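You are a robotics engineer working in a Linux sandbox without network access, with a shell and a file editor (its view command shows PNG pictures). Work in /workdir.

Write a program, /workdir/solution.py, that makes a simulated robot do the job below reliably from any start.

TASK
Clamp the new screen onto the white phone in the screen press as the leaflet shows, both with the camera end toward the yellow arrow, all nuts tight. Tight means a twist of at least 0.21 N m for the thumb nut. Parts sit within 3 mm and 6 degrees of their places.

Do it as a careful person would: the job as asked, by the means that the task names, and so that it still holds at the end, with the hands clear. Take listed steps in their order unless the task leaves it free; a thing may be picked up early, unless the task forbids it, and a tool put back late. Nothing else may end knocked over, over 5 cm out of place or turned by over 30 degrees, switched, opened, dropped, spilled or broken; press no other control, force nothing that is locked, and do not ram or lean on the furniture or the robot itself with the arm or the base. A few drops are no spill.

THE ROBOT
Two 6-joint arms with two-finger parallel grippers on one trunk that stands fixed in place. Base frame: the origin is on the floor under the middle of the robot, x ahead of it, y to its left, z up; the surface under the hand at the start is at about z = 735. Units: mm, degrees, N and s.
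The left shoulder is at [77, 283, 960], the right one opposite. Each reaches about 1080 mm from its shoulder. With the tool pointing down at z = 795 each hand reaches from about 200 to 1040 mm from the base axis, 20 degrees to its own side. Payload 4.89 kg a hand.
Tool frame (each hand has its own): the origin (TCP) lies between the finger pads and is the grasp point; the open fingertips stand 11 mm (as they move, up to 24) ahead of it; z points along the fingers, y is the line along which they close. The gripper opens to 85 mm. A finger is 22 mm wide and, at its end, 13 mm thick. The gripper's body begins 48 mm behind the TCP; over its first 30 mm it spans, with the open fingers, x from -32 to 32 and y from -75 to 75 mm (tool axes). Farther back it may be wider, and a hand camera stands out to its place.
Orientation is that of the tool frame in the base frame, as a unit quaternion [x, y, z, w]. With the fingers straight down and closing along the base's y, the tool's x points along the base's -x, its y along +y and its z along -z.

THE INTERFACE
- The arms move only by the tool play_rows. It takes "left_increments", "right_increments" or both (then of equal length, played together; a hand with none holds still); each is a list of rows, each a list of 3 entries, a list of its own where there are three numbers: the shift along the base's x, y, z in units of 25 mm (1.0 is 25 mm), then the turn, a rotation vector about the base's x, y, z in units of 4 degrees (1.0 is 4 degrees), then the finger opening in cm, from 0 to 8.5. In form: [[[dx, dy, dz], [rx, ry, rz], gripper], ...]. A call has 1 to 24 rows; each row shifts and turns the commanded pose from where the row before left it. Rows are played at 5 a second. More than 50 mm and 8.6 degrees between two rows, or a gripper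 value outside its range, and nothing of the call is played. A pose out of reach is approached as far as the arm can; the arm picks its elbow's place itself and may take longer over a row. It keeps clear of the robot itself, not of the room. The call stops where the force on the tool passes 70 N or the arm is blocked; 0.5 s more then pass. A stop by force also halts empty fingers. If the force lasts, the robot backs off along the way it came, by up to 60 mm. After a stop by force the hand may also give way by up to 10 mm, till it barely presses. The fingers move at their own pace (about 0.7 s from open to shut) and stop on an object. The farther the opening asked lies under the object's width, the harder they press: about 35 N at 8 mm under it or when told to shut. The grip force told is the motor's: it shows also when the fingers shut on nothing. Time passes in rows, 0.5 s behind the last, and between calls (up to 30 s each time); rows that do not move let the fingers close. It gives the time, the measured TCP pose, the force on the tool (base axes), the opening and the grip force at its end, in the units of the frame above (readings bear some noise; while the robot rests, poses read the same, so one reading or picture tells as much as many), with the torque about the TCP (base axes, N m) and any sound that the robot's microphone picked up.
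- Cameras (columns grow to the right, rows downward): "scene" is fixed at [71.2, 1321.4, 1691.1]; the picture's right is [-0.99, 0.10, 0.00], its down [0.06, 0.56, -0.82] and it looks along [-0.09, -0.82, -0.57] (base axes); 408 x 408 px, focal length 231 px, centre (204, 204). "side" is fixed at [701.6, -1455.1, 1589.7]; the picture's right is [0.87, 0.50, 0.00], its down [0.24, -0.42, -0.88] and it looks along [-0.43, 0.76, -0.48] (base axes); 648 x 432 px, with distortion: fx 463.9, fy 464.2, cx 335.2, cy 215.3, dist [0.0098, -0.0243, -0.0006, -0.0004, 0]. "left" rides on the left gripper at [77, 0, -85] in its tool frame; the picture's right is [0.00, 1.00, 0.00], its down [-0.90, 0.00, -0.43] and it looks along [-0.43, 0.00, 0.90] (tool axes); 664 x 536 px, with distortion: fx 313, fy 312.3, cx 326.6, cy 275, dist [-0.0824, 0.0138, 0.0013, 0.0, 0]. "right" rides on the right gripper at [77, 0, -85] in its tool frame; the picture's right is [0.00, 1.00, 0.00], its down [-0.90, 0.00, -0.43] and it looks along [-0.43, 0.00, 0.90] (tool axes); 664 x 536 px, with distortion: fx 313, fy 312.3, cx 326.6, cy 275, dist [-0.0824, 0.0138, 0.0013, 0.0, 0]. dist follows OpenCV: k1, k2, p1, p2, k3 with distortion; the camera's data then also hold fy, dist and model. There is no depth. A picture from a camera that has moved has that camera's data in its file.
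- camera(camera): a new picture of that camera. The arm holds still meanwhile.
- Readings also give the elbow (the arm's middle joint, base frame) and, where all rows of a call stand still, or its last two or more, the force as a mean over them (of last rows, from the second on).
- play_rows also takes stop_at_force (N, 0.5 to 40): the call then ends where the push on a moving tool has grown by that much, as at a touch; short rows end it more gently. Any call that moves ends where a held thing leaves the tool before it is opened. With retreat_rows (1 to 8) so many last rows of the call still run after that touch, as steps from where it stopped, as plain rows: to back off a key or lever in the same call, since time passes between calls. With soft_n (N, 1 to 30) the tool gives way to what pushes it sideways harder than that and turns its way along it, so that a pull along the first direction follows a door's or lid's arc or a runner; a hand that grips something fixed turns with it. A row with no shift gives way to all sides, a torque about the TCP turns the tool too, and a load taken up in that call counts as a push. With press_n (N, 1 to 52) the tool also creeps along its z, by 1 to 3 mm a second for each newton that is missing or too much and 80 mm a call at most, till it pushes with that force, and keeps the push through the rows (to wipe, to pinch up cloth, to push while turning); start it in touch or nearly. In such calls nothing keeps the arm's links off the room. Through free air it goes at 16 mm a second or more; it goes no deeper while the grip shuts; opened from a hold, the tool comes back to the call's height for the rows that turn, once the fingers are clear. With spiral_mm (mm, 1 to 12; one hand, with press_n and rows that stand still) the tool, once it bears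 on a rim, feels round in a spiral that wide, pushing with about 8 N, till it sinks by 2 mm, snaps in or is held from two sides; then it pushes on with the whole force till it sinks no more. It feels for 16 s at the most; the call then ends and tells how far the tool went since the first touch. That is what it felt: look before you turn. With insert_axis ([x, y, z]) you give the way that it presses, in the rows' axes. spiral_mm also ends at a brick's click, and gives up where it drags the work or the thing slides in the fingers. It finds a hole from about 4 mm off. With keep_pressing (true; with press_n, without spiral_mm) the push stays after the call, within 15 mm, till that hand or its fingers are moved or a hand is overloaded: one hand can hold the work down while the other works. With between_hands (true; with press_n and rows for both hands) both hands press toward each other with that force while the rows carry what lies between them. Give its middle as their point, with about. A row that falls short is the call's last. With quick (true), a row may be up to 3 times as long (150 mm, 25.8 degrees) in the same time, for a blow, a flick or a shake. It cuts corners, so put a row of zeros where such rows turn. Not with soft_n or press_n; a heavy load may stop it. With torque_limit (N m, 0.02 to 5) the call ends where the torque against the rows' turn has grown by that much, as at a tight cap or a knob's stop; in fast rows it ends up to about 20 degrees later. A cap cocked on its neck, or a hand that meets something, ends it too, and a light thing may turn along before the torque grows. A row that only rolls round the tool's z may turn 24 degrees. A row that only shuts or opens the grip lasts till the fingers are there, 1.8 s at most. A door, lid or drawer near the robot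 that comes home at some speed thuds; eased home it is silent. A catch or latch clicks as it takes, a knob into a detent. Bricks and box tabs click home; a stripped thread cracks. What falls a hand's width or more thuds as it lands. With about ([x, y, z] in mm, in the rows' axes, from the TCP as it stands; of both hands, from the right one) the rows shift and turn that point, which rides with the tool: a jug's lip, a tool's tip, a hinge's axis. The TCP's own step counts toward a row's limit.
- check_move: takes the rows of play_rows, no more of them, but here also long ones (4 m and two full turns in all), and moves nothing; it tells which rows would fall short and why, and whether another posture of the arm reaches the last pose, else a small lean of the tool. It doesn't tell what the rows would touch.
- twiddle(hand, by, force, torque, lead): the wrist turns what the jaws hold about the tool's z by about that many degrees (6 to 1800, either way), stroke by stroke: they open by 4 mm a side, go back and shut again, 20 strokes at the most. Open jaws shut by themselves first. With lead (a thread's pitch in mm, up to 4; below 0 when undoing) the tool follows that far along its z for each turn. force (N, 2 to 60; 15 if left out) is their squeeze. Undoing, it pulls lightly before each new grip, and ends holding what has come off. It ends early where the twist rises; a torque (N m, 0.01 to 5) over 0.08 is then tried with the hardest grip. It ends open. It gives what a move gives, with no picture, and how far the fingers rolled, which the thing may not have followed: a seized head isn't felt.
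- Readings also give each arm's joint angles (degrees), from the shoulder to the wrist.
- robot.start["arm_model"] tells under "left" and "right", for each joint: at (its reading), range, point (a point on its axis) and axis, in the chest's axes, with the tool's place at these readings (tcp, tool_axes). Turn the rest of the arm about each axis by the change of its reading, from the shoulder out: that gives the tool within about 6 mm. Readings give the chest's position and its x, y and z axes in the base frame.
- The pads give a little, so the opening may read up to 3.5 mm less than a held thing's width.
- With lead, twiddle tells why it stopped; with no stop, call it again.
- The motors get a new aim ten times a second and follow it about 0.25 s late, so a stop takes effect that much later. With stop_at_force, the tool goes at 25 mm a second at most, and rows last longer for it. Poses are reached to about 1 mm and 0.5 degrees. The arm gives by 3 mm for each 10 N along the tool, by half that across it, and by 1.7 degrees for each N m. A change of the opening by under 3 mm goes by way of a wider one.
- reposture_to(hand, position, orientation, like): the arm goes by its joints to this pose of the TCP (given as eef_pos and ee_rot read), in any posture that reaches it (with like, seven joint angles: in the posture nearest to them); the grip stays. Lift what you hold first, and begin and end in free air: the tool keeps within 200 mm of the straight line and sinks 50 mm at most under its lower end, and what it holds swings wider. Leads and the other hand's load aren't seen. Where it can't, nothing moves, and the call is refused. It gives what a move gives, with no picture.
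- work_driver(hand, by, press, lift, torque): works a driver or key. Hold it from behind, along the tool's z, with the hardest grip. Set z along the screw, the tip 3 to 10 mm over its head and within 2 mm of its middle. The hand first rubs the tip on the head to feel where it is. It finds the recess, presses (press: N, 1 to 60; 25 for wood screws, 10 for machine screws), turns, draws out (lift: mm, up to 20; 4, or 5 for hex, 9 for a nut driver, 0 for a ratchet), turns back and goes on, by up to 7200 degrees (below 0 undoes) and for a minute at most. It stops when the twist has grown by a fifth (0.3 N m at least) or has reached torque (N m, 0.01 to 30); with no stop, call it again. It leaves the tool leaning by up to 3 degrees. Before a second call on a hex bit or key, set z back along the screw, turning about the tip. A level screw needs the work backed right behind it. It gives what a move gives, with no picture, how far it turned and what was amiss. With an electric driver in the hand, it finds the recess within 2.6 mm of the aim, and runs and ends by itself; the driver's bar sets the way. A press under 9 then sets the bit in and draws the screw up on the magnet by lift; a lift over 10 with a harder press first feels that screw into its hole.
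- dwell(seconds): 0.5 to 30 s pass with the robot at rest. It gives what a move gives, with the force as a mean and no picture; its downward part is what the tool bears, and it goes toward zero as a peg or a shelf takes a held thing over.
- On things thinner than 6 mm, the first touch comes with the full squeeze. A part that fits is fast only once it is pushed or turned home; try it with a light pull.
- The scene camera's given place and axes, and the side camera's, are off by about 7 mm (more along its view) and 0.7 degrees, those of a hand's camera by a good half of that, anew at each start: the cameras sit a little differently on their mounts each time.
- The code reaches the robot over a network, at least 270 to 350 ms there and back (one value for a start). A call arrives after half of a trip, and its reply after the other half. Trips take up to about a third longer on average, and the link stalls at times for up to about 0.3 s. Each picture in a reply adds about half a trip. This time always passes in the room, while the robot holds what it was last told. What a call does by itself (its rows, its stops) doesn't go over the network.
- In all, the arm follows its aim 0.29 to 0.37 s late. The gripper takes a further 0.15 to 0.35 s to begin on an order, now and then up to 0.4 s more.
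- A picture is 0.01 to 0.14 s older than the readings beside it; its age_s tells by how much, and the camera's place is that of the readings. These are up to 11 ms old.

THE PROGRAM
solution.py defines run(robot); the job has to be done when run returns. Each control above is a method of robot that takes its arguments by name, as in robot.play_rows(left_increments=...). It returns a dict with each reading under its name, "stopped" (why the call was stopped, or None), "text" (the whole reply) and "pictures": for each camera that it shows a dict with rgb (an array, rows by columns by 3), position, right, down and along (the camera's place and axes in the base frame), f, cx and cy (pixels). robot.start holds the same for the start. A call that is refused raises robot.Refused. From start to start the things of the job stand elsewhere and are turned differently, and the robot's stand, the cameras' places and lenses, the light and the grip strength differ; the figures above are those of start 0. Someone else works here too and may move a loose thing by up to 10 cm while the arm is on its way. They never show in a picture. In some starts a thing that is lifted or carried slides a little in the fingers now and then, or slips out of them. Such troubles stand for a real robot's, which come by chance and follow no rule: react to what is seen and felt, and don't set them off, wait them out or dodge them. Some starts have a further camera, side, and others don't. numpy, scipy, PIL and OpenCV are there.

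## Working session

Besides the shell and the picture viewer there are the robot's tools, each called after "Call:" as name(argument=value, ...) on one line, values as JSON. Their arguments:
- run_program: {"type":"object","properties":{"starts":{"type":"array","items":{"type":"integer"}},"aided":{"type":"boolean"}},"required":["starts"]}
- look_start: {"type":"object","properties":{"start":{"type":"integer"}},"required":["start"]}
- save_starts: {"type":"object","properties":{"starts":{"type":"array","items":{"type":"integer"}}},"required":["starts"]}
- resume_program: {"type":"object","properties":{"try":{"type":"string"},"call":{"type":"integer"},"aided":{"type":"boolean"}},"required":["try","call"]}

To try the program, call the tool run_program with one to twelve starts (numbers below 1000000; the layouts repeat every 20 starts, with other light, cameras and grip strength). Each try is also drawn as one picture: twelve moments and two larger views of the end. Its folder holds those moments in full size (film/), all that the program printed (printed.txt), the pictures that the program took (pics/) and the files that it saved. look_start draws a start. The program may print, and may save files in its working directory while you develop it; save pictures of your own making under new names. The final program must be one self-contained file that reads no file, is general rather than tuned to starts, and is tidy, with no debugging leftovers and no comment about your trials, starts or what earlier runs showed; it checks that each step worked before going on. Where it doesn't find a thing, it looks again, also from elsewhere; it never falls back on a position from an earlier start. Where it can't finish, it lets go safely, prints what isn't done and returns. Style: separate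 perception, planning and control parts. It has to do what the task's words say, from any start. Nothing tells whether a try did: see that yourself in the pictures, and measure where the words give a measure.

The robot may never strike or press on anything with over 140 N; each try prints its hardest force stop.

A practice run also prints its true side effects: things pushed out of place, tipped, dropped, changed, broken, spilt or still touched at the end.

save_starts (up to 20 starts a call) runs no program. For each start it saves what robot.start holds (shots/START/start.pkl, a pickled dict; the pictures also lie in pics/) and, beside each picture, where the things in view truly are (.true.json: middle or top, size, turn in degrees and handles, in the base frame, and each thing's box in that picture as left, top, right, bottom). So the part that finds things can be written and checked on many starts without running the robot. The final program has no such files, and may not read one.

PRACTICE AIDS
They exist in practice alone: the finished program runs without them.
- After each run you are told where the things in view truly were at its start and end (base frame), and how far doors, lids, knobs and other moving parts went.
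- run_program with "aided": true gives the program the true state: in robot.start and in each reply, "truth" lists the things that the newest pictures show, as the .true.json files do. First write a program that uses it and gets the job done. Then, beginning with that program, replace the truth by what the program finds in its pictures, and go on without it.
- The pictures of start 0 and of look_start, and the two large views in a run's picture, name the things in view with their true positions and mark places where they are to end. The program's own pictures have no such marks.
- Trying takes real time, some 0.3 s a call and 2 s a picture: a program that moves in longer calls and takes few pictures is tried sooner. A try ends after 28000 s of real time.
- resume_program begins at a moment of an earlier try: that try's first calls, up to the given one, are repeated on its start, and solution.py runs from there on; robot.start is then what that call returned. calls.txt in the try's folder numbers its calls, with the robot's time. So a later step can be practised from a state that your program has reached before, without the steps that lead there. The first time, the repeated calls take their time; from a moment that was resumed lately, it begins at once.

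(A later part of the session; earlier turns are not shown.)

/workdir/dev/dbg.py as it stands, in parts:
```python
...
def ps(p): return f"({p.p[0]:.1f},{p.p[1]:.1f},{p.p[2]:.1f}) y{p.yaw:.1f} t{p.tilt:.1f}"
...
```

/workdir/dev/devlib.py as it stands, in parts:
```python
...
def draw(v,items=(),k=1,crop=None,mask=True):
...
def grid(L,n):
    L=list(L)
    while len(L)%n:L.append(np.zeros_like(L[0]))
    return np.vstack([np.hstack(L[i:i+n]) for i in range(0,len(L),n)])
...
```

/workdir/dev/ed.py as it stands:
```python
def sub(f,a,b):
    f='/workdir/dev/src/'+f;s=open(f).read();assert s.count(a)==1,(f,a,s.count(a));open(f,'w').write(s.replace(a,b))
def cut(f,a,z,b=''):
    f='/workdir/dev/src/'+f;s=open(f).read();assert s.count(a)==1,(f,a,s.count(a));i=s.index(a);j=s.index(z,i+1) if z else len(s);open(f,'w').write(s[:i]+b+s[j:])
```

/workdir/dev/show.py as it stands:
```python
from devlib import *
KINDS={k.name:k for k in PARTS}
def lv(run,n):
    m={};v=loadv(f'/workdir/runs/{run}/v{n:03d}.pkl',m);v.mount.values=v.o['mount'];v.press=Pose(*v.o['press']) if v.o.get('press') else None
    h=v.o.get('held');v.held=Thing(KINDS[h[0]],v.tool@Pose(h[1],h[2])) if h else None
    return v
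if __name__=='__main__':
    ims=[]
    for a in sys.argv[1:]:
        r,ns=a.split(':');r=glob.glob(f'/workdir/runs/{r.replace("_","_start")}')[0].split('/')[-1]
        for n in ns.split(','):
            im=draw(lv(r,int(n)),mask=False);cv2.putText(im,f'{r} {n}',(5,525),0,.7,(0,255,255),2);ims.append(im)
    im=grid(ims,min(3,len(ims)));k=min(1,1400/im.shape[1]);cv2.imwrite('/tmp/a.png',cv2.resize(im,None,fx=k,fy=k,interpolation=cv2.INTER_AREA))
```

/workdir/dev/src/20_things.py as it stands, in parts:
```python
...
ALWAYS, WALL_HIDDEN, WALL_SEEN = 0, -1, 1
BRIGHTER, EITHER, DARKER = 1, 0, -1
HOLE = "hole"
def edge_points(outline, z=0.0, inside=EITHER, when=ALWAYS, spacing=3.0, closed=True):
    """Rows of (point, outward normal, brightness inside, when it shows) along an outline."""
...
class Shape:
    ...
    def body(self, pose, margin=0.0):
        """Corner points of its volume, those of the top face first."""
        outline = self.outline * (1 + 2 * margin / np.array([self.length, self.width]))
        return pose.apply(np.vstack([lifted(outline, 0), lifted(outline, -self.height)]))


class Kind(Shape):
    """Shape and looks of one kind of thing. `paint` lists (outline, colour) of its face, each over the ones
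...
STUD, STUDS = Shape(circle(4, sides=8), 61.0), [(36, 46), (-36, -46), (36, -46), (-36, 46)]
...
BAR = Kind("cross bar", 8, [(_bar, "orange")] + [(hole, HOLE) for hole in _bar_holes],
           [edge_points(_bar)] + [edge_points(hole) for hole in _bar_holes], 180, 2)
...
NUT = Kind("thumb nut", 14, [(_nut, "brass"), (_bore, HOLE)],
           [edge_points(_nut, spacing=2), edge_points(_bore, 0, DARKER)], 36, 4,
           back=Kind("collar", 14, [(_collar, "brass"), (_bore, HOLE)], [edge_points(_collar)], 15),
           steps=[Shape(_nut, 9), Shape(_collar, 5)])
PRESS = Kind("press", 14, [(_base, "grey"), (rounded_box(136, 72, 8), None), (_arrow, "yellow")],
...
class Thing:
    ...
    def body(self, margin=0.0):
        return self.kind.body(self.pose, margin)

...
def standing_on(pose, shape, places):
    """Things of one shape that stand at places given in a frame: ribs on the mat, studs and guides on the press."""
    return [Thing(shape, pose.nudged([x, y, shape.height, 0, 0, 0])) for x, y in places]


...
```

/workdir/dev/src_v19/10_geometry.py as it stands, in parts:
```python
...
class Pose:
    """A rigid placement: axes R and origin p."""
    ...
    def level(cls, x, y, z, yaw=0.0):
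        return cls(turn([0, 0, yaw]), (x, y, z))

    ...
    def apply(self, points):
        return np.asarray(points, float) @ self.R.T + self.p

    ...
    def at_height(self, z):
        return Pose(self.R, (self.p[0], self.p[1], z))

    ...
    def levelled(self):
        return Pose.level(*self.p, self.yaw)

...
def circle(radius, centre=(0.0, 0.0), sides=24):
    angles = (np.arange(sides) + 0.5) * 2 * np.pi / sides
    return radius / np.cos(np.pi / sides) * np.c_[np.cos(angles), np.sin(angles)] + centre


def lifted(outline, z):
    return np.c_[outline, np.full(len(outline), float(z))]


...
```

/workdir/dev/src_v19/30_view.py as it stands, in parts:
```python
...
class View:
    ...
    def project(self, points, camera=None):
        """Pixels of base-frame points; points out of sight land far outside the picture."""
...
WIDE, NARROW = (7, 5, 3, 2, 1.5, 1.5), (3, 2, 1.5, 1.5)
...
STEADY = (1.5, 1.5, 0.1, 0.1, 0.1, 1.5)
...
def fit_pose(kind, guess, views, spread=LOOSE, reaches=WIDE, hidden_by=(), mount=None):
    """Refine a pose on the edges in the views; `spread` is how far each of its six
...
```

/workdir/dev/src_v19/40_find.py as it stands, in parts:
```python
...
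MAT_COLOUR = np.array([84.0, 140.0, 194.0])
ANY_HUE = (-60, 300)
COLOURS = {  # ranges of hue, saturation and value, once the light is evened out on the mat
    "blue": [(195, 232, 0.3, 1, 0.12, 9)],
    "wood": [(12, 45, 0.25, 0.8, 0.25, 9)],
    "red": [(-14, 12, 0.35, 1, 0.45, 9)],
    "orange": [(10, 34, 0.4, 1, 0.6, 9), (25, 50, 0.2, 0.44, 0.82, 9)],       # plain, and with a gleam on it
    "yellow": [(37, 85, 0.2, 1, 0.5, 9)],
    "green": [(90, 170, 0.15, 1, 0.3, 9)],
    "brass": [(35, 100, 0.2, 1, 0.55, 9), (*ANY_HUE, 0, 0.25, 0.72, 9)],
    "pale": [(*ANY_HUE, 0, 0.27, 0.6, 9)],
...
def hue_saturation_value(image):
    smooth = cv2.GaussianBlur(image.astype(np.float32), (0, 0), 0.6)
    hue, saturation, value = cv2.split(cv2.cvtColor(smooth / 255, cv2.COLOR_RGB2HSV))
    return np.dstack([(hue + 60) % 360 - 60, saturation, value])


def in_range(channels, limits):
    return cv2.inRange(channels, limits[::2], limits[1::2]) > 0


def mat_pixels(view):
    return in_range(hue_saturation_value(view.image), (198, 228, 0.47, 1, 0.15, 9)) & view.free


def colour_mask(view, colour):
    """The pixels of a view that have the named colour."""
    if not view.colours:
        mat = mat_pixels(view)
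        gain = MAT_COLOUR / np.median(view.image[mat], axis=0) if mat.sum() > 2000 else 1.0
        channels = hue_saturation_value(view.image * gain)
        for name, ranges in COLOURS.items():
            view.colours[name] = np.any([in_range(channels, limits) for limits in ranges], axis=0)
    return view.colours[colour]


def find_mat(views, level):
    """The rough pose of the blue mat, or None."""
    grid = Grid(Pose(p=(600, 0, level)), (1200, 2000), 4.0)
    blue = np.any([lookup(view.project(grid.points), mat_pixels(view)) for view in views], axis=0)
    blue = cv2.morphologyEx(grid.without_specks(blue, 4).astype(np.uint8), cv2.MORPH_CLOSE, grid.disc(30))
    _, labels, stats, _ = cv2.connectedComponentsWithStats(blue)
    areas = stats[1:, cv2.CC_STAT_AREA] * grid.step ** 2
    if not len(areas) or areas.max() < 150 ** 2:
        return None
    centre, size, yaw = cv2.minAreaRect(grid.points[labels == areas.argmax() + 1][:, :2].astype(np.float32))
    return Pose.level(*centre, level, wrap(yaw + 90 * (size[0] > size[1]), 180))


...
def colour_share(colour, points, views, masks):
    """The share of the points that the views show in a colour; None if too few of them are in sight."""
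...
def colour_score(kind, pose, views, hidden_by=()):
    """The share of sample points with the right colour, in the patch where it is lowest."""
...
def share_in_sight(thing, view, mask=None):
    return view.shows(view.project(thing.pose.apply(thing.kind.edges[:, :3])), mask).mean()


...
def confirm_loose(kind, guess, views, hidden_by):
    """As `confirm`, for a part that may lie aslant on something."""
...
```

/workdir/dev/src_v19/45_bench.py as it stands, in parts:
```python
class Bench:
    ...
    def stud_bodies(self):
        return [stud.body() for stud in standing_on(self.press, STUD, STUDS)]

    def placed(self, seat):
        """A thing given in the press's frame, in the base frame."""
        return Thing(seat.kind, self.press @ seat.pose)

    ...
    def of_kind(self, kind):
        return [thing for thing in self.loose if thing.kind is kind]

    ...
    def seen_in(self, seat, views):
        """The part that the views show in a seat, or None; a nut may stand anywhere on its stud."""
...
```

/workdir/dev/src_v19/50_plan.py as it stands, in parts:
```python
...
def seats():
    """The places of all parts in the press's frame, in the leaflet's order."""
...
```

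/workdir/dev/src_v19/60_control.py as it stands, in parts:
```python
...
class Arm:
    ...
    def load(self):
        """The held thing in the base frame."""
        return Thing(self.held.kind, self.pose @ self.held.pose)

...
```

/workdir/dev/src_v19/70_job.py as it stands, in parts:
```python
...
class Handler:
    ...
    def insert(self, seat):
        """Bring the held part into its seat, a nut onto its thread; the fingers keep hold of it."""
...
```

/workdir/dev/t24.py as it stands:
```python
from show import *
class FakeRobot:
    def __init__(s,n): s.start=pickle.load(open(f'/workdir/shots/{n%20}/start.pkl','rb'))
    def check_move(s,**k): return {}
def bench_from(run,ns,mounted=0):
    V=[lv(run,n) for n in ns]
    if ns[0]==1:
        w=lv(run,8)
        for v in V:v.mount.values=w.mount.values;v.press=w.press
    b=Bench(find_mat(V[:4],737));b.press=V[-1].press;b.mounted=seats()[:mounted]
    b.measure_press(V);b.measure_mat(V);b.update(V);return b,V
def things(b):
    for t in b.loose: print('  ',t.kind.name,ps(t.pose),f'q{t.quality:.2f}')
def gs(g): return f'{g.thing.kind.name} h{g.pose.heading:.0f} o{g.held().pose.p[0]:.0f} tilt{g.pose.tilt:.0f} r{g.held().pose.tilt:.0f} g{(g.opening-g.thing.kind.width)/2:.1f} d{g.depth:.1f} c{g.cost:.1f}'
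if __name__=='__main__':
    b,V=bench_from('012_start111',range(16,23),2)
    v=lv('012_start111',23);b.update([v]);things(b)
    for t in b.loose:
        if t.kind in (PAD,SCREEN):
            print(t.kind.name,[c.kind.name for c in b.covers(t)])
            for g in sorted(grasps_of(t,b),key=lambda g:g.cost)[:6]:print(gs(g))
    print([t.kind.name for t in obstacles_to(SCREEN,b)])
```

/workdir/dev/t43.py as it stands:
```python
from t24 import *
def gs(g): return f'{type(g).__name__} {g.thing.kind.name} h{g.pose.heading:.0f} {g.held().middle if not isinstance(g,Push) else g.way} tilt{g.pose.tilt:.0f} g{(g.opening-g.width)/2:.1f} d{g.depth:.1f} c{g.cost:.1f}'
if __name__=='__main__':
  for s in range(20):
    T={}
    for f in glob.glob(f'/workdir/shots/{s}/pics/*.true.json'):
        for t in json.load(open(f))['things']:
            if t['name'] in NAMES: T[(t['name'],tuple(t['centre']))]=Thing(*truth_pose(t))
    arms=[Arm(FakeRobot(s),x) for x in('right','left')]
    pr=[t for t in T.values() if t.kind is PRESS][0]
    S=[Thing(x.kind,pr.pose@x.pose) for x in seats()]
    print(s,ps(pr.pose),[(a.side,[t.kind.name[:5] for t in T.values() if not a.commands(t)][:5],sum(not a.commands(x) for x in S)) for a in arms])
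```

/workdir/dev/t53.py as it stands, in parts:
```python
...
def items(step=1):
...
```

```bash
cd /workdir/dev; cat > /tmp/e1.py <<'EOF'
import sys;sys.path.insert(0,'/workdir/dev')
from ed import *
cut('40_find.py','def colour_mask(view, colour):','def find_mat(','''def evened_out(view):
    """The picture as it would be in the light in which the mat has its usual colour."""
    mat = view.image[mat_pixels(view)]
    if len(mat) < 2000:
        return view.image
    unclipped = mat[mat.max(1) < CLIPPED]
    tint = np.median(unclipped if len(unclipped) > 200 else mat, axis=0)
    return view.image * MAT_COLOUR / (tint / tint[1] * np.median(mat[:, 1]))


def colour_mask(view, colour):
    """The pixels of a view that have the named colour. Overexposed, all warm colours look alike."""
    if not view.colours:
        image = evened_out(view)
        channels = hue_saturation_value(image)
        glare = (view.image[..., 0] > CLIPPED) & (view.image[..., 1] > 170) & (image[..., 2] < 0.9 * image[..., 1])
        for name, ranges in COLOURS.items():
            matches = [in_range(channels, limits) for limits in ranges]
            view.colours[name] = np.any(matches + [glare] * (name in WARM_COLOURS), axis=0)
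    return view.colours[colour]


''')
sub('40_find.py','''ANY_HUE = (-60, 300)
''','''CLIPPED = 245.0
WARM_COLOURS = ("orange", "yellow", "brass")
ANY_HUE = (-60, 300)
''')
EOF
python /tmp/e1.py
cat > t57.py <<'EOF'
from t24 import *
run='023_start143'
b,V=bench_from(run,range(61,68),6);things(b)
v=lv(run,40);b.press=v.press;b.mounted=seats()[:5]
S=seats()
for k in 5,6:
    r=b.seen_in(S[k],[v]);print(k,r and r.quality, colour_score(BAR,b.placed(S[k]).pose,[v],b.stud_bodies()))
b.mounted=seats()[:5];b.press=V[-1].press
for k in 5,6:
    r=b.seen_in(S[k],V);print(k,r and r.quality)
ims=[]
for v in (lv(run,40),V[1]):
    ims.append(draw(v,mask=False))
    o=np.zeros_like(ims[-1])
    for n,c in dict(blue=(200,90,0),pale=(255,255,255),grey=(120,120,120),red=(0,0,255),yellow=(0,255,255),orange=(0,140,255),green=(0,200,0)).items(): o[colour_mask(v,n)]=c
    ims.append(o)
cv2.imwrite('/tmp/a.png',grid(ims,2))
EOF
python t57.py; grep -n "SETBACK\|survey" /workdir/runs/023_start143/log.txt | cut -c1-160 | head -20
```

```text
   cross bar (442.3,116.5,745.0) yaw 0.3 tilt 0.4 q0.99
   buffer (509.6,56.3,749.1) yaw 0.0 tilt 0.3 q0.97
   thumb nut (388.1,-92.1,751.0) yaw -7.1 tilt 1.2 q0.97
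   buffer (318.8,-143.3,749.0) yaw -0.0 tilt 0.1 q0.96
   thumb nut (367.3,-165.2,751.0) yaw 11.6 tilt 1.5 q0.96
   buffer (515.6,-154.0,749.0) yaw 0.0 tilt 0.7 q0.96
   buffer (367.7,124.7,749.0) yaw 0.0 tilt 0.1 q0.95
   thumb nut (310.1,-203.9,751.0) yaw 2.3 tilt 1.7 q0.95
   thumb nut (427.1,-236.9,751.0) yaw -8.8 tilt 1.6 q0.67
5 1.0 0.9787234042553191
6 None 0.0
5 0.9568345323741008
6 None
4:  survey right pic7 press (382.5,17.9,751.0) y-3.0 t0.0 mount [ 2.28  0.77 -4.78 -0.42 -0.02  0.03] unexpl 3456
11:!! SETBACK #35 pic8 q[0.25, 0.28, 0.22, 0.35] the red bed slipped out of the fingers
14:  survey right pic15 press (382.5,17.6,751.0) y-3.0 t0.0 mount [ 2.28  0.77 -4.78 -0.42 -0.02  0.03] unexpl 1982
79:!! SETBACK #201 pic40 q[0.98, 0.94, 0.95, 1.0] the cross bar is not seen in its place
83:  survey right pic47 press (382.5,17.9,751.0) y-3.0 t0.0 mount [ 2.28  0.77 -4.78 -0.42 -0.02  0.03] unexpl 0
88:  survey right pic55 press (382.4,17.7,751.0) y-3.0 t0.0 mount [ 2.28  0.77 -4.78 -0.42 -0.02  0.03] unexpl 0
109:!! SETBACK #294 pic60 q[0.94, 0.95, 0.94, 0.98] the cross bar does not go into its place
114:  survey right pic67 press (382.5,17.8,751.0) y-3.0 t0.0 mount [ 2.28  0.77 -4.78 -0.42 -0.02  0.03] unexpl 2378
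117:  survey right pic74 press (382.4,18.0,751.0) y-3.0 t0.0 mount [ 2.28  0.77 -4.78 -0.42 -0.02  0.03] unexpl 2389
119:!! SETBACK #344 pic74 q[0.64, 0.42, 0.97, 0.99] it is not to be found within reach
122:  survey right pic81 press (382.5,17.8,751.0) y-3.0 t0.0 mount [ 2.28  0.77 -4.78 -0.42 -0.02  0.03] unexpl 2477
126:  survey right pic88 press (382.5,17.8,751.0) y-3.0 t0.0 mount [ 2.28  0.77 -4.78 -0.42 -0.02  0.03] unexpl 2376
128:!! SETBACK #386 pic88 q[0.25, 0.22, 0.28, 1.0] it is not to be found within reach
131:  survey right pic95 press (382.5,17.9,751.0) y-3.0 t0.0 mount [ 2.28  0.77 -4.78 -0.42 -0.02  0.03] unexpl 2373
134:  survey right pic102 press (382.5,17.8,751.0) y-3.0 t0.0 mount [ 2.28  0.77 -4.78 -0.42 -0.02  0.03] unexpl 2373
136:!! SETBACK #428 pic102 q[0.52, 0.44, 0.33, 0.98] it is not to be found within reach
139:  survey right pic109 press (382.4,17.8,751.0) y-3.0 t0.0 mount [ 2.28  0.77 -4.78 -0.42 -0.02  0.03] unexpl 2418
142:  survey right pic116 press (382.5,17.8,751.0) y-3.0 t0.0 mount [ 2.28  0.77 -4.78 -0.42 -0.02  0.03] unexpl 2367
144:!! SETBACK #470 pic116 q[0.37, 0.25, 0.97, 1.0] it is not to be found within reach
147:  survey right pic123 press (382.5,17.8,751.0) y-3.0 t0.0 mount [ 2.28  0.77 -4.78 -0.42 -0.02  0.03] unexpl 2400
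```

View /tmp/a.png

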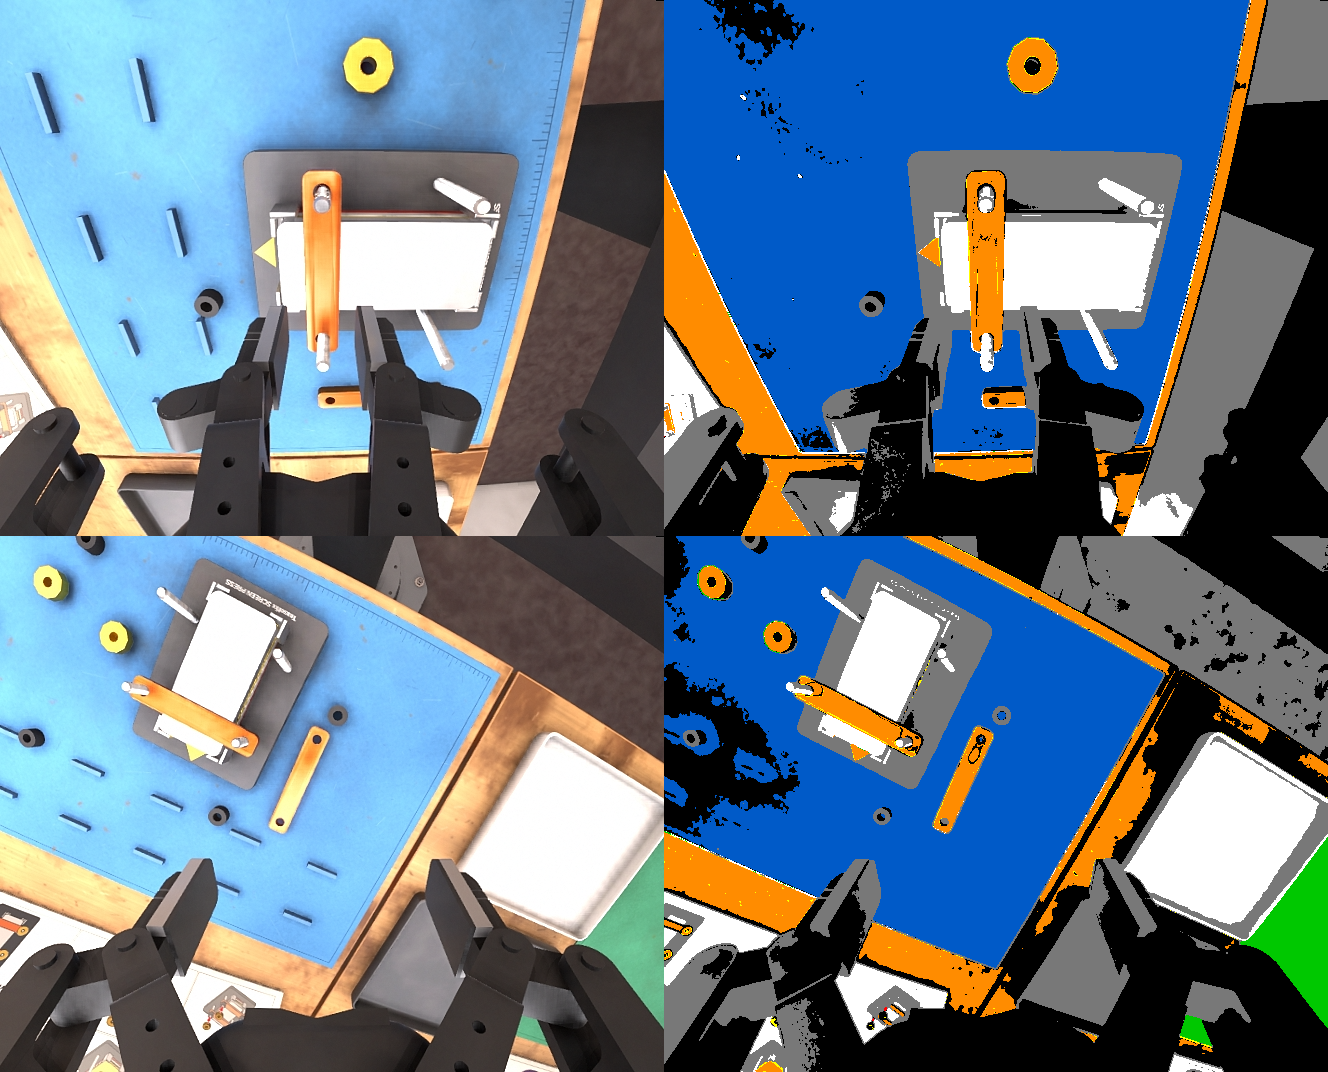

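```bash
cd /workdir/dev; python - <<'EOF'
from ed import *
sub('40_find.py','"blue": [(195, 232, 0.3, 1, 0.12, 9)]','"blue": [(180, 232, 0.3, 1, 0.12, 9)]')
EOF
cat > t58.py <<'EOF'
from t24 import *
run='023_start143'
b,V=bench_from(run,range(61,68),6);things(b);print(b.unexplained.sum())
t=min(b.of_kind(NUT),key=lambda t:t.quality)
ims=[]
for v in V:
    if share_in_sight(t,v)>.25:
        print(v.name,fit_pose(NUT,t.pose,[v],STEADY,NARROW).quality,[colour_share(c,t.pose.apply(lifted(p,0)),[v],[v.free]) for p,c,w in NUT.patches])
        c=v.project(t.pose.p);x,y=np.clip(c,40,[620,495]).astype(int)
        ims.append(draw(v,k=4,crop=(x-40,y-40,x+40,y+40)))
cv2.imwrite('/tmp/a.png',grid(ims,len(ims)))
EOF
python t58.py
```

```text
   cross bar (442.3,116.5,745.0) yaw 0.3 tilt 0.4 q0.99
   buffer (509.6,56.3,749.1) yaw 0.0 tilt 0.3 q0.97
   thumb nut (388.1,-92.1,751.0) yaw -7.1 tilt 1.2 q0.97
   buffer (318.8,-143.3,749.0) yaw -0.0 tilt 0.1 q0.96
   thumb nut (367.3,-165.2,751.0) yaw 11.6 tilt 1.5 q0.96
   buffer (515.6,-154.0,749.0) yaw 0.0 tilt 0.7 q0.96
   buffer (367.7,124.7,749.0) yaw 0.0 tilt 0.1 q0.95
   thumb nut (310.1,-203.9,751.0) yaw 2.3 tilt 1.7 q0.95
   thumb nut (427.1,-236.9,751.0) yaw -8.8 tilt 1.6 q0.67
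0
v061.pkl 1.0 [np.float64(1.0), np.float64(0.0), np.float64(0.15)]
v065.pkl 0.9 [np.float64(0.0), np.float64(0.0), np.float64(0.15)]
v066.pkl 0.9811320754716981 [np.float64(0.4827586206896552), np.float64(0.0), np.float64(0.06976744186046512)]
```

View /tmp/a.png

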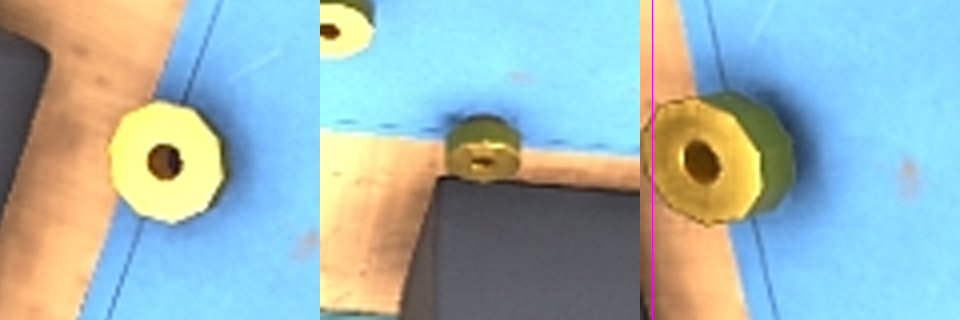

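```bash
cd /workdir/dev; cat > t59.py <<'EOF'
from devlib import *
import collections
C=[c for c in pickle.load(open('/tmp/C.pkl','rb')) if c[2]=='thumb nut']
def hsv(x):
    h,s,v=cv2.split(cv2.cvtColor(x[None].astype(np.float32)/255,cv2.COLOR_RGB2HSV));return np.dstack([(h+60)%360-60,s,v])
def masks(x,m,R):
    gain=MAT_COLOUR/np.median(m,0);ok=m[m.max(1)<245]
    if len(ok)>10: tint=MAT_COLOUR/np.median(ok,0);gain=tint*gain[1]/tint[1]
    e=x*gain;ch=hsv(e);return np.any([in_range(ch,l) for l in R],0)[0]|(x[:,0]>245)&(e[:,2]<0.9*e[:,1])&(x[:,1]>170)
B=COLOURS['brass']
for name,RR in dict(old=B,v42=[(35,100,.2,1,.42,9),B[1]],v42p=[(35,100,.2,1,.42,9),(-60,300,0,.25,.62,9)]).items():
  R=collections.defaultdict(list)
  for run,k,n,m,P in C:
    for g in 1,200,220:
        f=1 if g==1 else g/np.median(m[:,1]);mm=np.clip(m*f,0,255);sh=[]
        for col,w,x in P:
            s=masks(np.clip(x*f,0,255),mm,RR).mean();sh.append(s if w>0 else 1+.7*w*s);R[g,f'nut patch {w}'].append(sh[-1])
        R[g,n].append(min(sh,default=0))
  print(name)
  for n in sorted({n for g,n in R}):
    print(f'{n:18}',*[f'| g{g} <.6: {(np.array(R[g,n])<.6).mean():.3f} <.42: {(np.array(R[g,n])<.42).mean():.3f}' for g in(1,200,220)])
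EOF
python t59.py; grep -n "thumb\|SETBACK" /workdir/runs/023_start136/log.txt | sed -n 1,200p | grep -n "SETBACK\|Grasp thumb\|Push\|silh" | cut -c1-190 | head -40; grep -h "TRUTH.*thumb" /workdir/runs/022_*/log.txt | cut -c1-250; cat t48.py
```

```text
old
nut patch -0.4     | g1 <.6: 0.000 <.42: 0.000 | g200 <.6: 0.000 <.42: 0.000 | g220 <.6: 0.000 <.42: 0.000
nut patch -1.0     | g1 <.6: 0.027 <.42: 0.014 | g200 <.6: 0.027 <.42: 0.013 | g220 <.6: 0.027 <.42: 0.013
nut patch 1.0      | g1 <.6: 0.019 <.42: 0.008 | g200 <.6: 0.106 <.42: 0.082 | g220 <.6: 0.163 <.42: 0.137
thumb nut          | g1 <.6: 0.034 <.42: 0.019 | g200 <.6: 0.121 <.42: 0.091 | g220 <.6: 0.174 <.42: 0.146
v42
nut patch -0.4     | g1 <.6: 0.000 <.42: 0.000 | g200 <.6: 0.000 <.42: 0.000 | g220 <.6: 0.000 <.42: 0.000
nut patch -1.0     | g1 <.6: 0.054 <.42: 0.024 | g200 <.6: 0.046 <.42: 0.024 | g220 <.6: 0.047 <.42: 0.024
nut patch 1.0      | g1 <.6: 0.012 <.42: 0.005 | g200 <.6: 0.098 <.42: 0.077 | g220 <.6: 0.154 <.42: 0.132
thumb nut          | g1 <.6: 0.056 <.42: 0.026 | g200 <.6: 0.132 <.42: 0.098 | g220 <.6: 0.182 <.42: 0.151
v42p
nut patch -0.4     | g1 <.6: 0.000 <.42: 0.000 | g200 <.6: 0.000 <.42: 0.000 | g220 <.6: 0.000 <.42: 0.000
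nut patch -1.0     | g1 <.6: 0.054 <.42: 0.024 | g200 <.6: 0.046 <.42: 0.024 | g220 <.6: 0.047 <.42: 0.024
nut patch 1.0      | g1 <.6: 0.011 <.42: 0.005 | g200 <.6: 0.011 <.42: 0.005 | g220 <.6: 0.011 <.42: 0.005
thumb nut          | g1 <.6: 0.056 <.42: 0.026 | g200 <.6: 0.048 <.42: 0.026 | g220 <.6: 0.049 <.42: 0.026
2:55:!! SETBACK #144 pic25 q[0.89, 0.92, 0.98, 1.0] the fingers did not close on the pressure plate
6:131:  Grasp thumb nut (344.8,-152.7,751.0) y-14.3 t1.2 q1.00 h58 [ 0.    0.   10.45] tilt0 open38 depth13.5 cost0.4
9:143:  Grasp thumb nut (392.1,-206.7,751.0) y-8.3 t0.9 q1.00 h28 [ 0.    0.   10.45] tilt0 open38 depth13.5 cost0.4
10:147:!! SETBACK #360 pic58 q[0.2, 1.0, 1.0, 0.98] the thumb nut slipped out of the fingers
13:153:  Grasp thumb nut (338.4,-226.5,751.0) y14.1 t0.7 q1.00 h50 [ 0.    0.   10.45] tilt0 open38 depth13.5 cost0.4
16:166:  Grasp thumb nut (283.9,-179.9,751.0) y2.0 t1.1 q1.00 h2 [ 0.    0.   10.45] tilt0 open38 depth13.5 cost0.4
19:178:  Grasp thumb nut (359.3,-120.1,751.0) y-5.3 t0.4 q0.68 h103 [ 0.    0.   10.45] tilt0 open31 depth13.5 cost9.3
20:181:!! SETBACK #444 pic73 q[0.03, 0.29, 0.49, 0.55] the thumb nut is not seen in the fingers
21:185:  silhouette thumb nut (111.6,-6.7,-2.5) y90.6 t0.6 down=False q0.76 -> (482.3,-35.3,745.4) y103.8 t0.7 down=False q0.73
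24:190:  Grasp thumb nut (482.3,-35.1,751.0) y103.8 t0.7 q0.72 h32 [ 0.    0.   10.45] tilt0 open38 depth13.5 cost2.4
25:193:!! SETBACK #487 pic82 q[0.23, 0.27, 0.47, 0.49] the thumb nut is not seen in the fingers
26:197:  silhouette thumb nut (108.5,-12.2,-2.4) y35.9 t1.7 down=False q0.77 -> (479.5,-40.9,745.2) y35.9 t0.2 down=False q0.76
29:202:  Grasp thumb nut (477.2,-40.8,751.0) y-0.7 t0.4 q0.73 h-1 [ 0.    0.   10.45] tilt0 open38 depth13.5 cost2.1
30:211:!! SETBACK #545 pic92 q[0.86, 0.33, 0.68, 0.85] the thumb nut could not be turned: the grip shut on nothing
33:217:  Grasp thumb nut (352.9,58.8,751.0) y-0.3 t0.7 q1.00 h108 [ 0.    0.   10.45] tilt0 open38 depth13.5 cost0.4
36:229:  Grasp thumb nut (402.5,11.8,813.0) y13.5 t0.0 q1.00 h49 [ 0.    0.   10.45] tilt0 open38 depth13.5 cost0.4
39:235:  Grasp thumb nut (337.6,-85.4,813.6) y-1.2 t0.0 q1.00 h35 [ 0.    0.   10.45] tilt0 open38 depth13.5 cost0.4
42:241:  Grasp thumb nut (409.1,-80.2,813.9) y12.4 t0.0 q1.00 h48 [ 0.    0.   10.45] tilt0 open38 depth13.5 cost0.4
45:248:  Grasp thumb nut (330.8,6.4,812.9) y-9.5 t0.0 q1.00 h63 [ 0.    0.   10.45] tilt0 open38 depth13.5 cost0.4
48:254:  Grasp thumb nut (402.5,11.8,810.7) y10.4 t0.0 q1.00 h46 [ 0.    0.   10.45] tilt0 open38 depth13.5 cost1.1
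51:260:  Grasp thumb nut (337.5,-85.5,811.4) y3.8 t0.0 q1.00 h40 [ 0.    0.   10.45] tilt0 open38 depth13.5 cost0.4
54:266:  Grasp thumb nut (409.1,-80.3,811.6) y23.3 t0.0 q1.00 h59 [ 0.    0.   10.45] tilt0 open38 depth13.5 cost0.7
57:272:  Grasp thumb nut (330.9,6.4,810.2) y12.6 t0.0 q1.00 h49 [ 0.    0.   10.45] tilt0 open38 depth13.5 cost1.3
TRUTH 103 thumb nut [  7. -60.   7.] yaw 140 tilt 0 [751.0, 765.0] | seen: [([3.0, -208.0, -0.0], 1, 1.0, 0), ([82.0, -207.0, -0.0], 1, 0.98, 0), ([67.0, -145.0, -0.0], 2, 0.96, 0), ([7.0, -60.0, 14.0], 1, 1.0, 0)] False
TRUTH 121 thumb nut [106.  12.  -7.] yaw -73 tilt 180 [737.0, 751.0] | seen: [([-11.0, -146.0, 0.0], 1, 1.0, 0), ([-135.0, -28.0, -1.0], 8, 0.97, 0), ([148.0, -228.0, -0.0], 1, 0.95, 0), ([108.0, 11.0, -0.0], 18, 0.65, 0)] False
TRUTH 138 thumb nut [-27. 110.  -7.] yaw -35 tilt 180 [737.0, 751.0] | seen: [([79.0, 101.0, -0.0], 1, 0.99, 0), ([-58.0, 201.0, 0.0], 1, 0.99, 0), ([17.0, 197.0, 0.0], 0, 0.98, 0), ([-27.0, 110.0, -0.0], 19, 0.65, 0)] False
from t43 import *
from lost import have
def plan(b,arm,seat):
    t0=time.time();g,s=next_move(b.placed(seat),arm,b,[])
    if g is None: return print('   no plan',[len(ways_to_shift(t,b)) for t in b.of_kind(seat.kind)])
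    print('  ->',gs(g),bool(s),f'{time.time()-t0:.1f}s')
    if not s and not isinstance(g,Push):
        held=g.held();b.loose.remove(g.thing);T=Terrain(b);n=[]
        for spot in free_spots(held.kind,g.thing.pose,T):
            P=poses_to_let_go(held,g.width,spot,T);n.append([f'{p.tilt:.0f}/{p.p[2]-b.level:.0f}/{int(arm.reaches(p))}' for p in P])
        print('     lean',round(lean_to_lay_flat(held)),can_be_tipped(held),n);b.loose.append(g.thing)
if __name__=='__main__':
  for run,lo,hi,m in ('017_start5',95,124,0),('017_start7',120,130,3),('017_start11',101,119,5),('017_start9',77,81,5),('018_start129',20,26,2),('016_start126',13,19,1),('016_start114',22,28,3):
    ns=[n for n in have(run,lo,hi) if lv(run,n).o[list(lv(run,n).o['pictures'])[0]+'_grip_width']>80][:8]
    b,V=bench_from(run,ns,m);seat=seats()[m];side=list(V[0].o['pictures'])[0]
    b.find_lost();print(run,[k.name for k in b.missing()],[(ps(b.press.inverse()@t.pose),round(t.quality,2),t.is_face_down) for t in b.of_kind(seat.kind)])
    arm=Arm(FakeRobot(int(run.split('start')[1])),side);arm.aim=arm.aim.at_height(860);plan(b,arm,seat)
  b,V=bench_from('018_start123',range(1,8));arm=Arm(FakeRobot(3),'left')
  for k in 1,2,4:
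    t=b.of_kind(seats()[k].kind)[0];b.loose.remove(t);b.loose.append(Thing(t.kind,t.turned_over().pose,.75));print(t.kind.name);plan(b,arm,seats()[k])
```

```bash
cd /workdir/dev; python show.py 023_136:60,72,74,76,80,90
```

```text
(no output)
```

View /tmp/a.png

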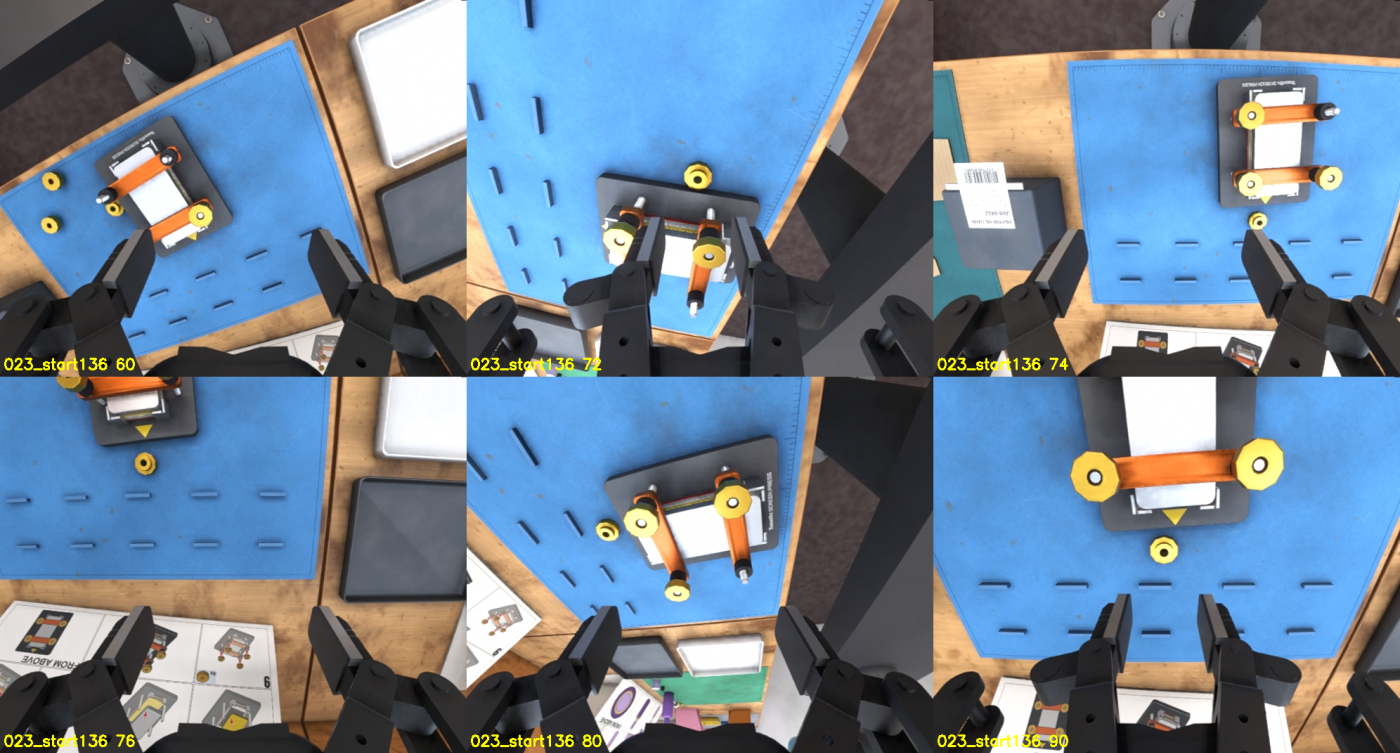

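```bash
cd /workdir/dev; python - <<'EOF'
from ed import *
sub('40_find.py','"brass": [(35, 100, 0.2, 1, 0.55, 9), (*ANY_HUE, 0, 0.25, 0.72, 9)]','"brass": [(35, 100, 0.2, 1, 0.5, 9), (*ANY_HUE, 0, 0.25, 0.62, 9)]')
sub('20_things.py','''           back=Kind("collar", 14, [(_collar, "brass"), (_bore, HOLE)], [edge_points(_collar)], 15),
''','''           back=Kind("thumb nut's back", 14, [(_nut, "brass"), (_bore, HOLE)],
                     [edge_points(_nut, -5, spacing=2), edge_points(_collar), edge_points(_bore, 0, DARKER)], 36),
''')
EOF
cat > t60.py <<'EOF'
from t24 import *
import os
def both(V,p,tag):
    studs=[s.body() for s in standing_on(V[-1].press,STUD,STUDS)]
    g=Pose.level(p[0],p[1],751)
    f=confirm_loose(NUT,g,V,studs);k=confirm_loose(NUT.back,f.pose.levelled().at_height(751),V,studs)
    print(tag,f'face {ps(f.pose)} q{f.quality:.2f} | back {ps(k.pose)} q{k.quality:.2f}');return f,k
ims=[]
for run,groups,p in [('023_start136',[range(59,66),[72]],(359.3,-120.1)),('023_start136',[range(74,81),[81],[74],[76],[80]],(482.3,-35.1)),('023_start136',[range(83,90),[90]],(477.2,-40.8)),('022_start4',[range(115,122),[122]],None),('022_start8',[range(132,139),[139]],None)]:
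    for ns in groups:
        ns=[n for n in ns if os.path.exists(f'/workdir/runs/{run}/v{n:03d}.pkl')]
        if not ns: print('no',run);continue
        V=[lv(run,n) for n in ns]
        q=p or V[-1].press.apply([106,12,0] if run[-1]=='4' else [-27,110,0])
        f,k=both(V,q,f'{run} {ns[0]}..{ns[-1]}')
        if len(ns)==1:
            v=V[0];c=v.project(k.pose.p);x,y=np.clip(c,30,[630,505]).astype(int);ims.append(draw(v,[(NUT.back,k.pose)],k=5,crop=(x-30,y-30,x+30,y+30)))
cv2.imwrite('/tmp/a.png',grid(ims,4))
EOF
grep -l "TRUTH 121 thumb\|TRUTH 138 thumb" /workdir/runs/022*/log.txt; python t60.py
```

```text
/workdir/runs/022_start4/log.txt
/workdir/runs/022_start8/log.txt
023_start136 59..65 face (358.5,-118.0,749.6) yaw -4.1 tilt 20.2 q0.69 | back (358.6,-117.3,750.6) yaw -5.7 tilt 0.8 q0.64
023_start136 72..72 face (359.3,-120.0,751.0) yaw -5.1 tilt 0.5 q0.65 | back (359.1,-117.6,751.0) yaw -5.4 tilt 0.1 q0.62
023_start136 74..80 face (482.9,-34.8,749.7) yaw -3.6 tilt 20.0 q0.62 | back (482.3,-35.2,750.3) yaw -4.2 tilt 0.7 q0.66
023_start136 81..81 face (480.6,-36.1,751.0) yaw -3.5 tilt 0.4 q0.73 | back (482.1,-35.2,751.0) yaw -4.1 tilt 0.1 q0.71
023_start136 74..74 face (483.9,-35.3,751.0) yaw -0.7 tilt 0.1 q0.49 | back (482.3,-35.6,751.0) yaw -4.7 tilt 0.1 q0.68
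023_start136 76..76 face (483.4,-33.1,751.0) yaw -3.8 tilt 0.3 q0.73 | back (482.5,-34.9,751.0) yaw -4.3 tilt 0.1 q0.71
023_start136 80..80 face (482.8,-35.4,751.0) yaw 2.2 tilt 0.2 q0.42 | back (482.0,-35.6,751.0) yaw -4.0 tilt 0.3 q0.69
023_start136 83..89 face (479.5,-40.9,745.2) yaw -0.2 tilt 0.2 q0.74 | back (479.4,-40.9,750.2) yaw -0.1 tilt 0.6 q0.70
023_start136 90..90 face (477.2,-40.8,751.0) yaw -0.7 tilt 0.4 q0.73 | back (478.9,-40.7,751.0) yaw -0.5 tilt 0.1 q0.71
022_start4 115..121 face (502.8,-41.3,745.7) yaw -8.5 tilt 0.9 q0.76 | back (502.7,-41.3,750.7) yaw -8.6 tilt 1.3 q0.71
022_start4 122..122 face (503.2,-41.8,751.0) yaw -4.8 tilt 0.0 q0.43 | back (502.7,-41.6,751.0) yaw -7.9 tilt 0.3 q0.61
022_start8 132..138 face (356.0,-121.5,750.5) yaw 3.8 tilt 18.9 q0.64 | back (356.4,-121.0,750.6) yaw 4.2 tilt 1.8 q0.70
022_start8 139..139 face (355.7,-121.3,751.0) yaw 0.0 tilt 0.0 q0.00 | back (355.7,-121.3,751.0) yaw 0.0 tilt 0.0 q0.00
```

View /tmp/a.png

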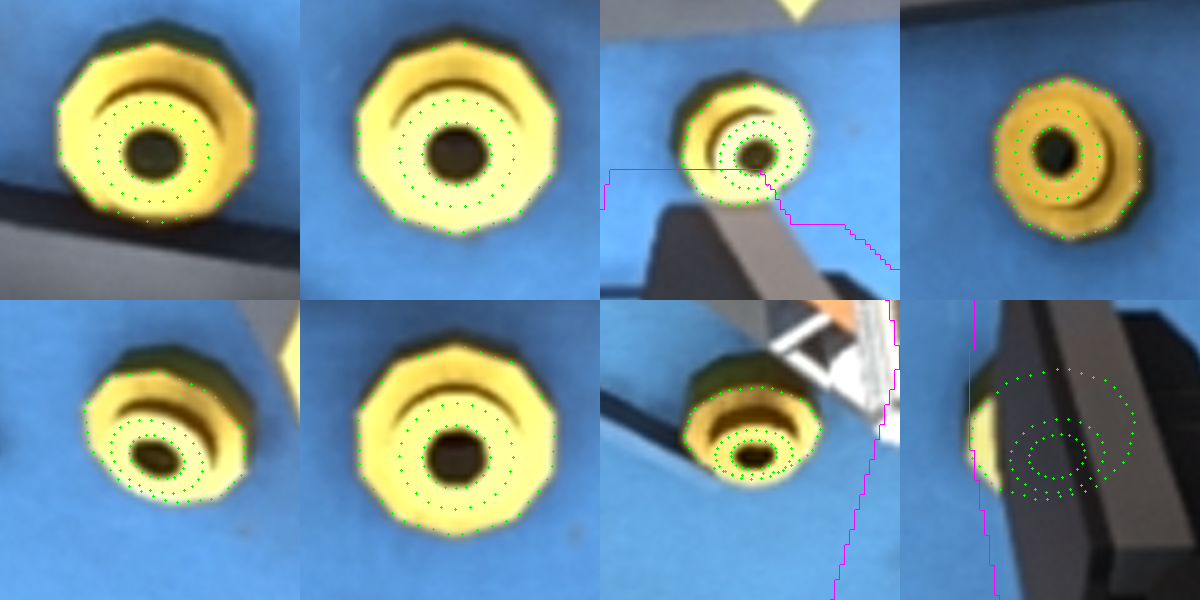

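```bash
cd /workdir/dev; cat > t61.py <<'EOF'
from t24 import *
import os
sets=[]
for run,groups,p in [('023_start136',[range(59,66),[72]],(359.3,-120.1)),('023_start136',[range(74,81),[81],[74],[76],[80]],(482.3,-35.1)),('023_start136',[range(83,90),[90]],(477.2,-40.8)),('022_start4',[range(115,122),[122]],None),('022_start8',[range(132,139)],None)]:
    for ns in groups:
        V=[lv(run,n) for n in ns];q=p or V[-1].press.apply([106,12,0] if run[-1]=='4' else [-27,110,0]);sets.append((V,q))
def test(name,edges):
    K=Kind('b',14,NUT.paint,[edge_points(_nut,-5,spacing=2),edge_points(_bore,0,DARKER)]+edges,36);out=[]
    for V,p in sets:
        studs=[s.body() for s in standing_on(V[-1].press,STUD,STUDS)]
        f=confirm_loose(NUT,Pose.level(p[0],p[1],751),V,studs);out.append(confirm_loose(K,f.pose.levelled().at_height(751),V,studs).quality)
    print(name,np.array(out))
test('none',[])
for r in 7.5,8,8.5,9:
    test(f'{r} base',[edge_points(circle(r),-5,DARKER,WALL_SEEN)]);test(f'{r} top',[edge_points(circle(r),0,BRIGHTER,WALL_SEEN)])
EOF
python t61.py
```

```text
Traceback (most recent call last):
  File "/workdir/dev/t61.py", line 13, in <module>
    test('none',[])
    ~~~~^^^^^^^^^^^
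  File "/workdir/dev/t61.py", line 8, in test
    K=Kind('b',14,NUT.paint,[edge_points(_nut,-5,spacing=2),edge_points(_bore,0,DARKER)]+edges,36);out=[]
                                         ^^^^
NameError: name '_nut' is not defined. Did you mean: 'input'?
```

```bash
cd /workdir/dev; sed -i 's/edge_points(_nut,/edge_points(NUT.outline,/; s/edge_points(_bore,/edge_points(NUT.paint[1][0],/' t61.py; python t61.py
```

```text
none [0.87 0.83 0.94 1.   1.   1.   0.97 0.98 1.   0.98 0.83 0.94]
7.5 base [0.76 0.69 0.79 0.83 0.81 0.82 0.86 0.83 0.85 0.83 0.75 0.81]
7.5 top [0.74 0.69 0.76 0.83 0.76 0.82 0.81 0.81 0.85 0.82 0.65 0.81]
8 base [0.8  0.78 0.86 0.83 0.91 0.88 0.93 0.89 0.83 0.9  0.82 0.84]
8 top [0.8  0.68 0.86 0.82 0.91 0.97 0.9  0.89 0.82 0.93 0.79 0.89]
8.5 base [0.85 0.85 0.92 0.93 0.95 0.96 0.97 0.96 0.94 0.96 0.86 0.9 ]
8.5 top [0.89 0.83 0.92 0.96 0.93 0.99 0.96 0.95 0.9  0.97 0.85 0.94]
9 base [0.88 0.86 0.97 0.99 1.   1.   1.   0.98 1.   0.98 0.89 0.95]
9 top [0.88 0.85 0.96 0.97 0.98 1.   0.97 0.98 0.99 0.98 0.88 0.95]
```

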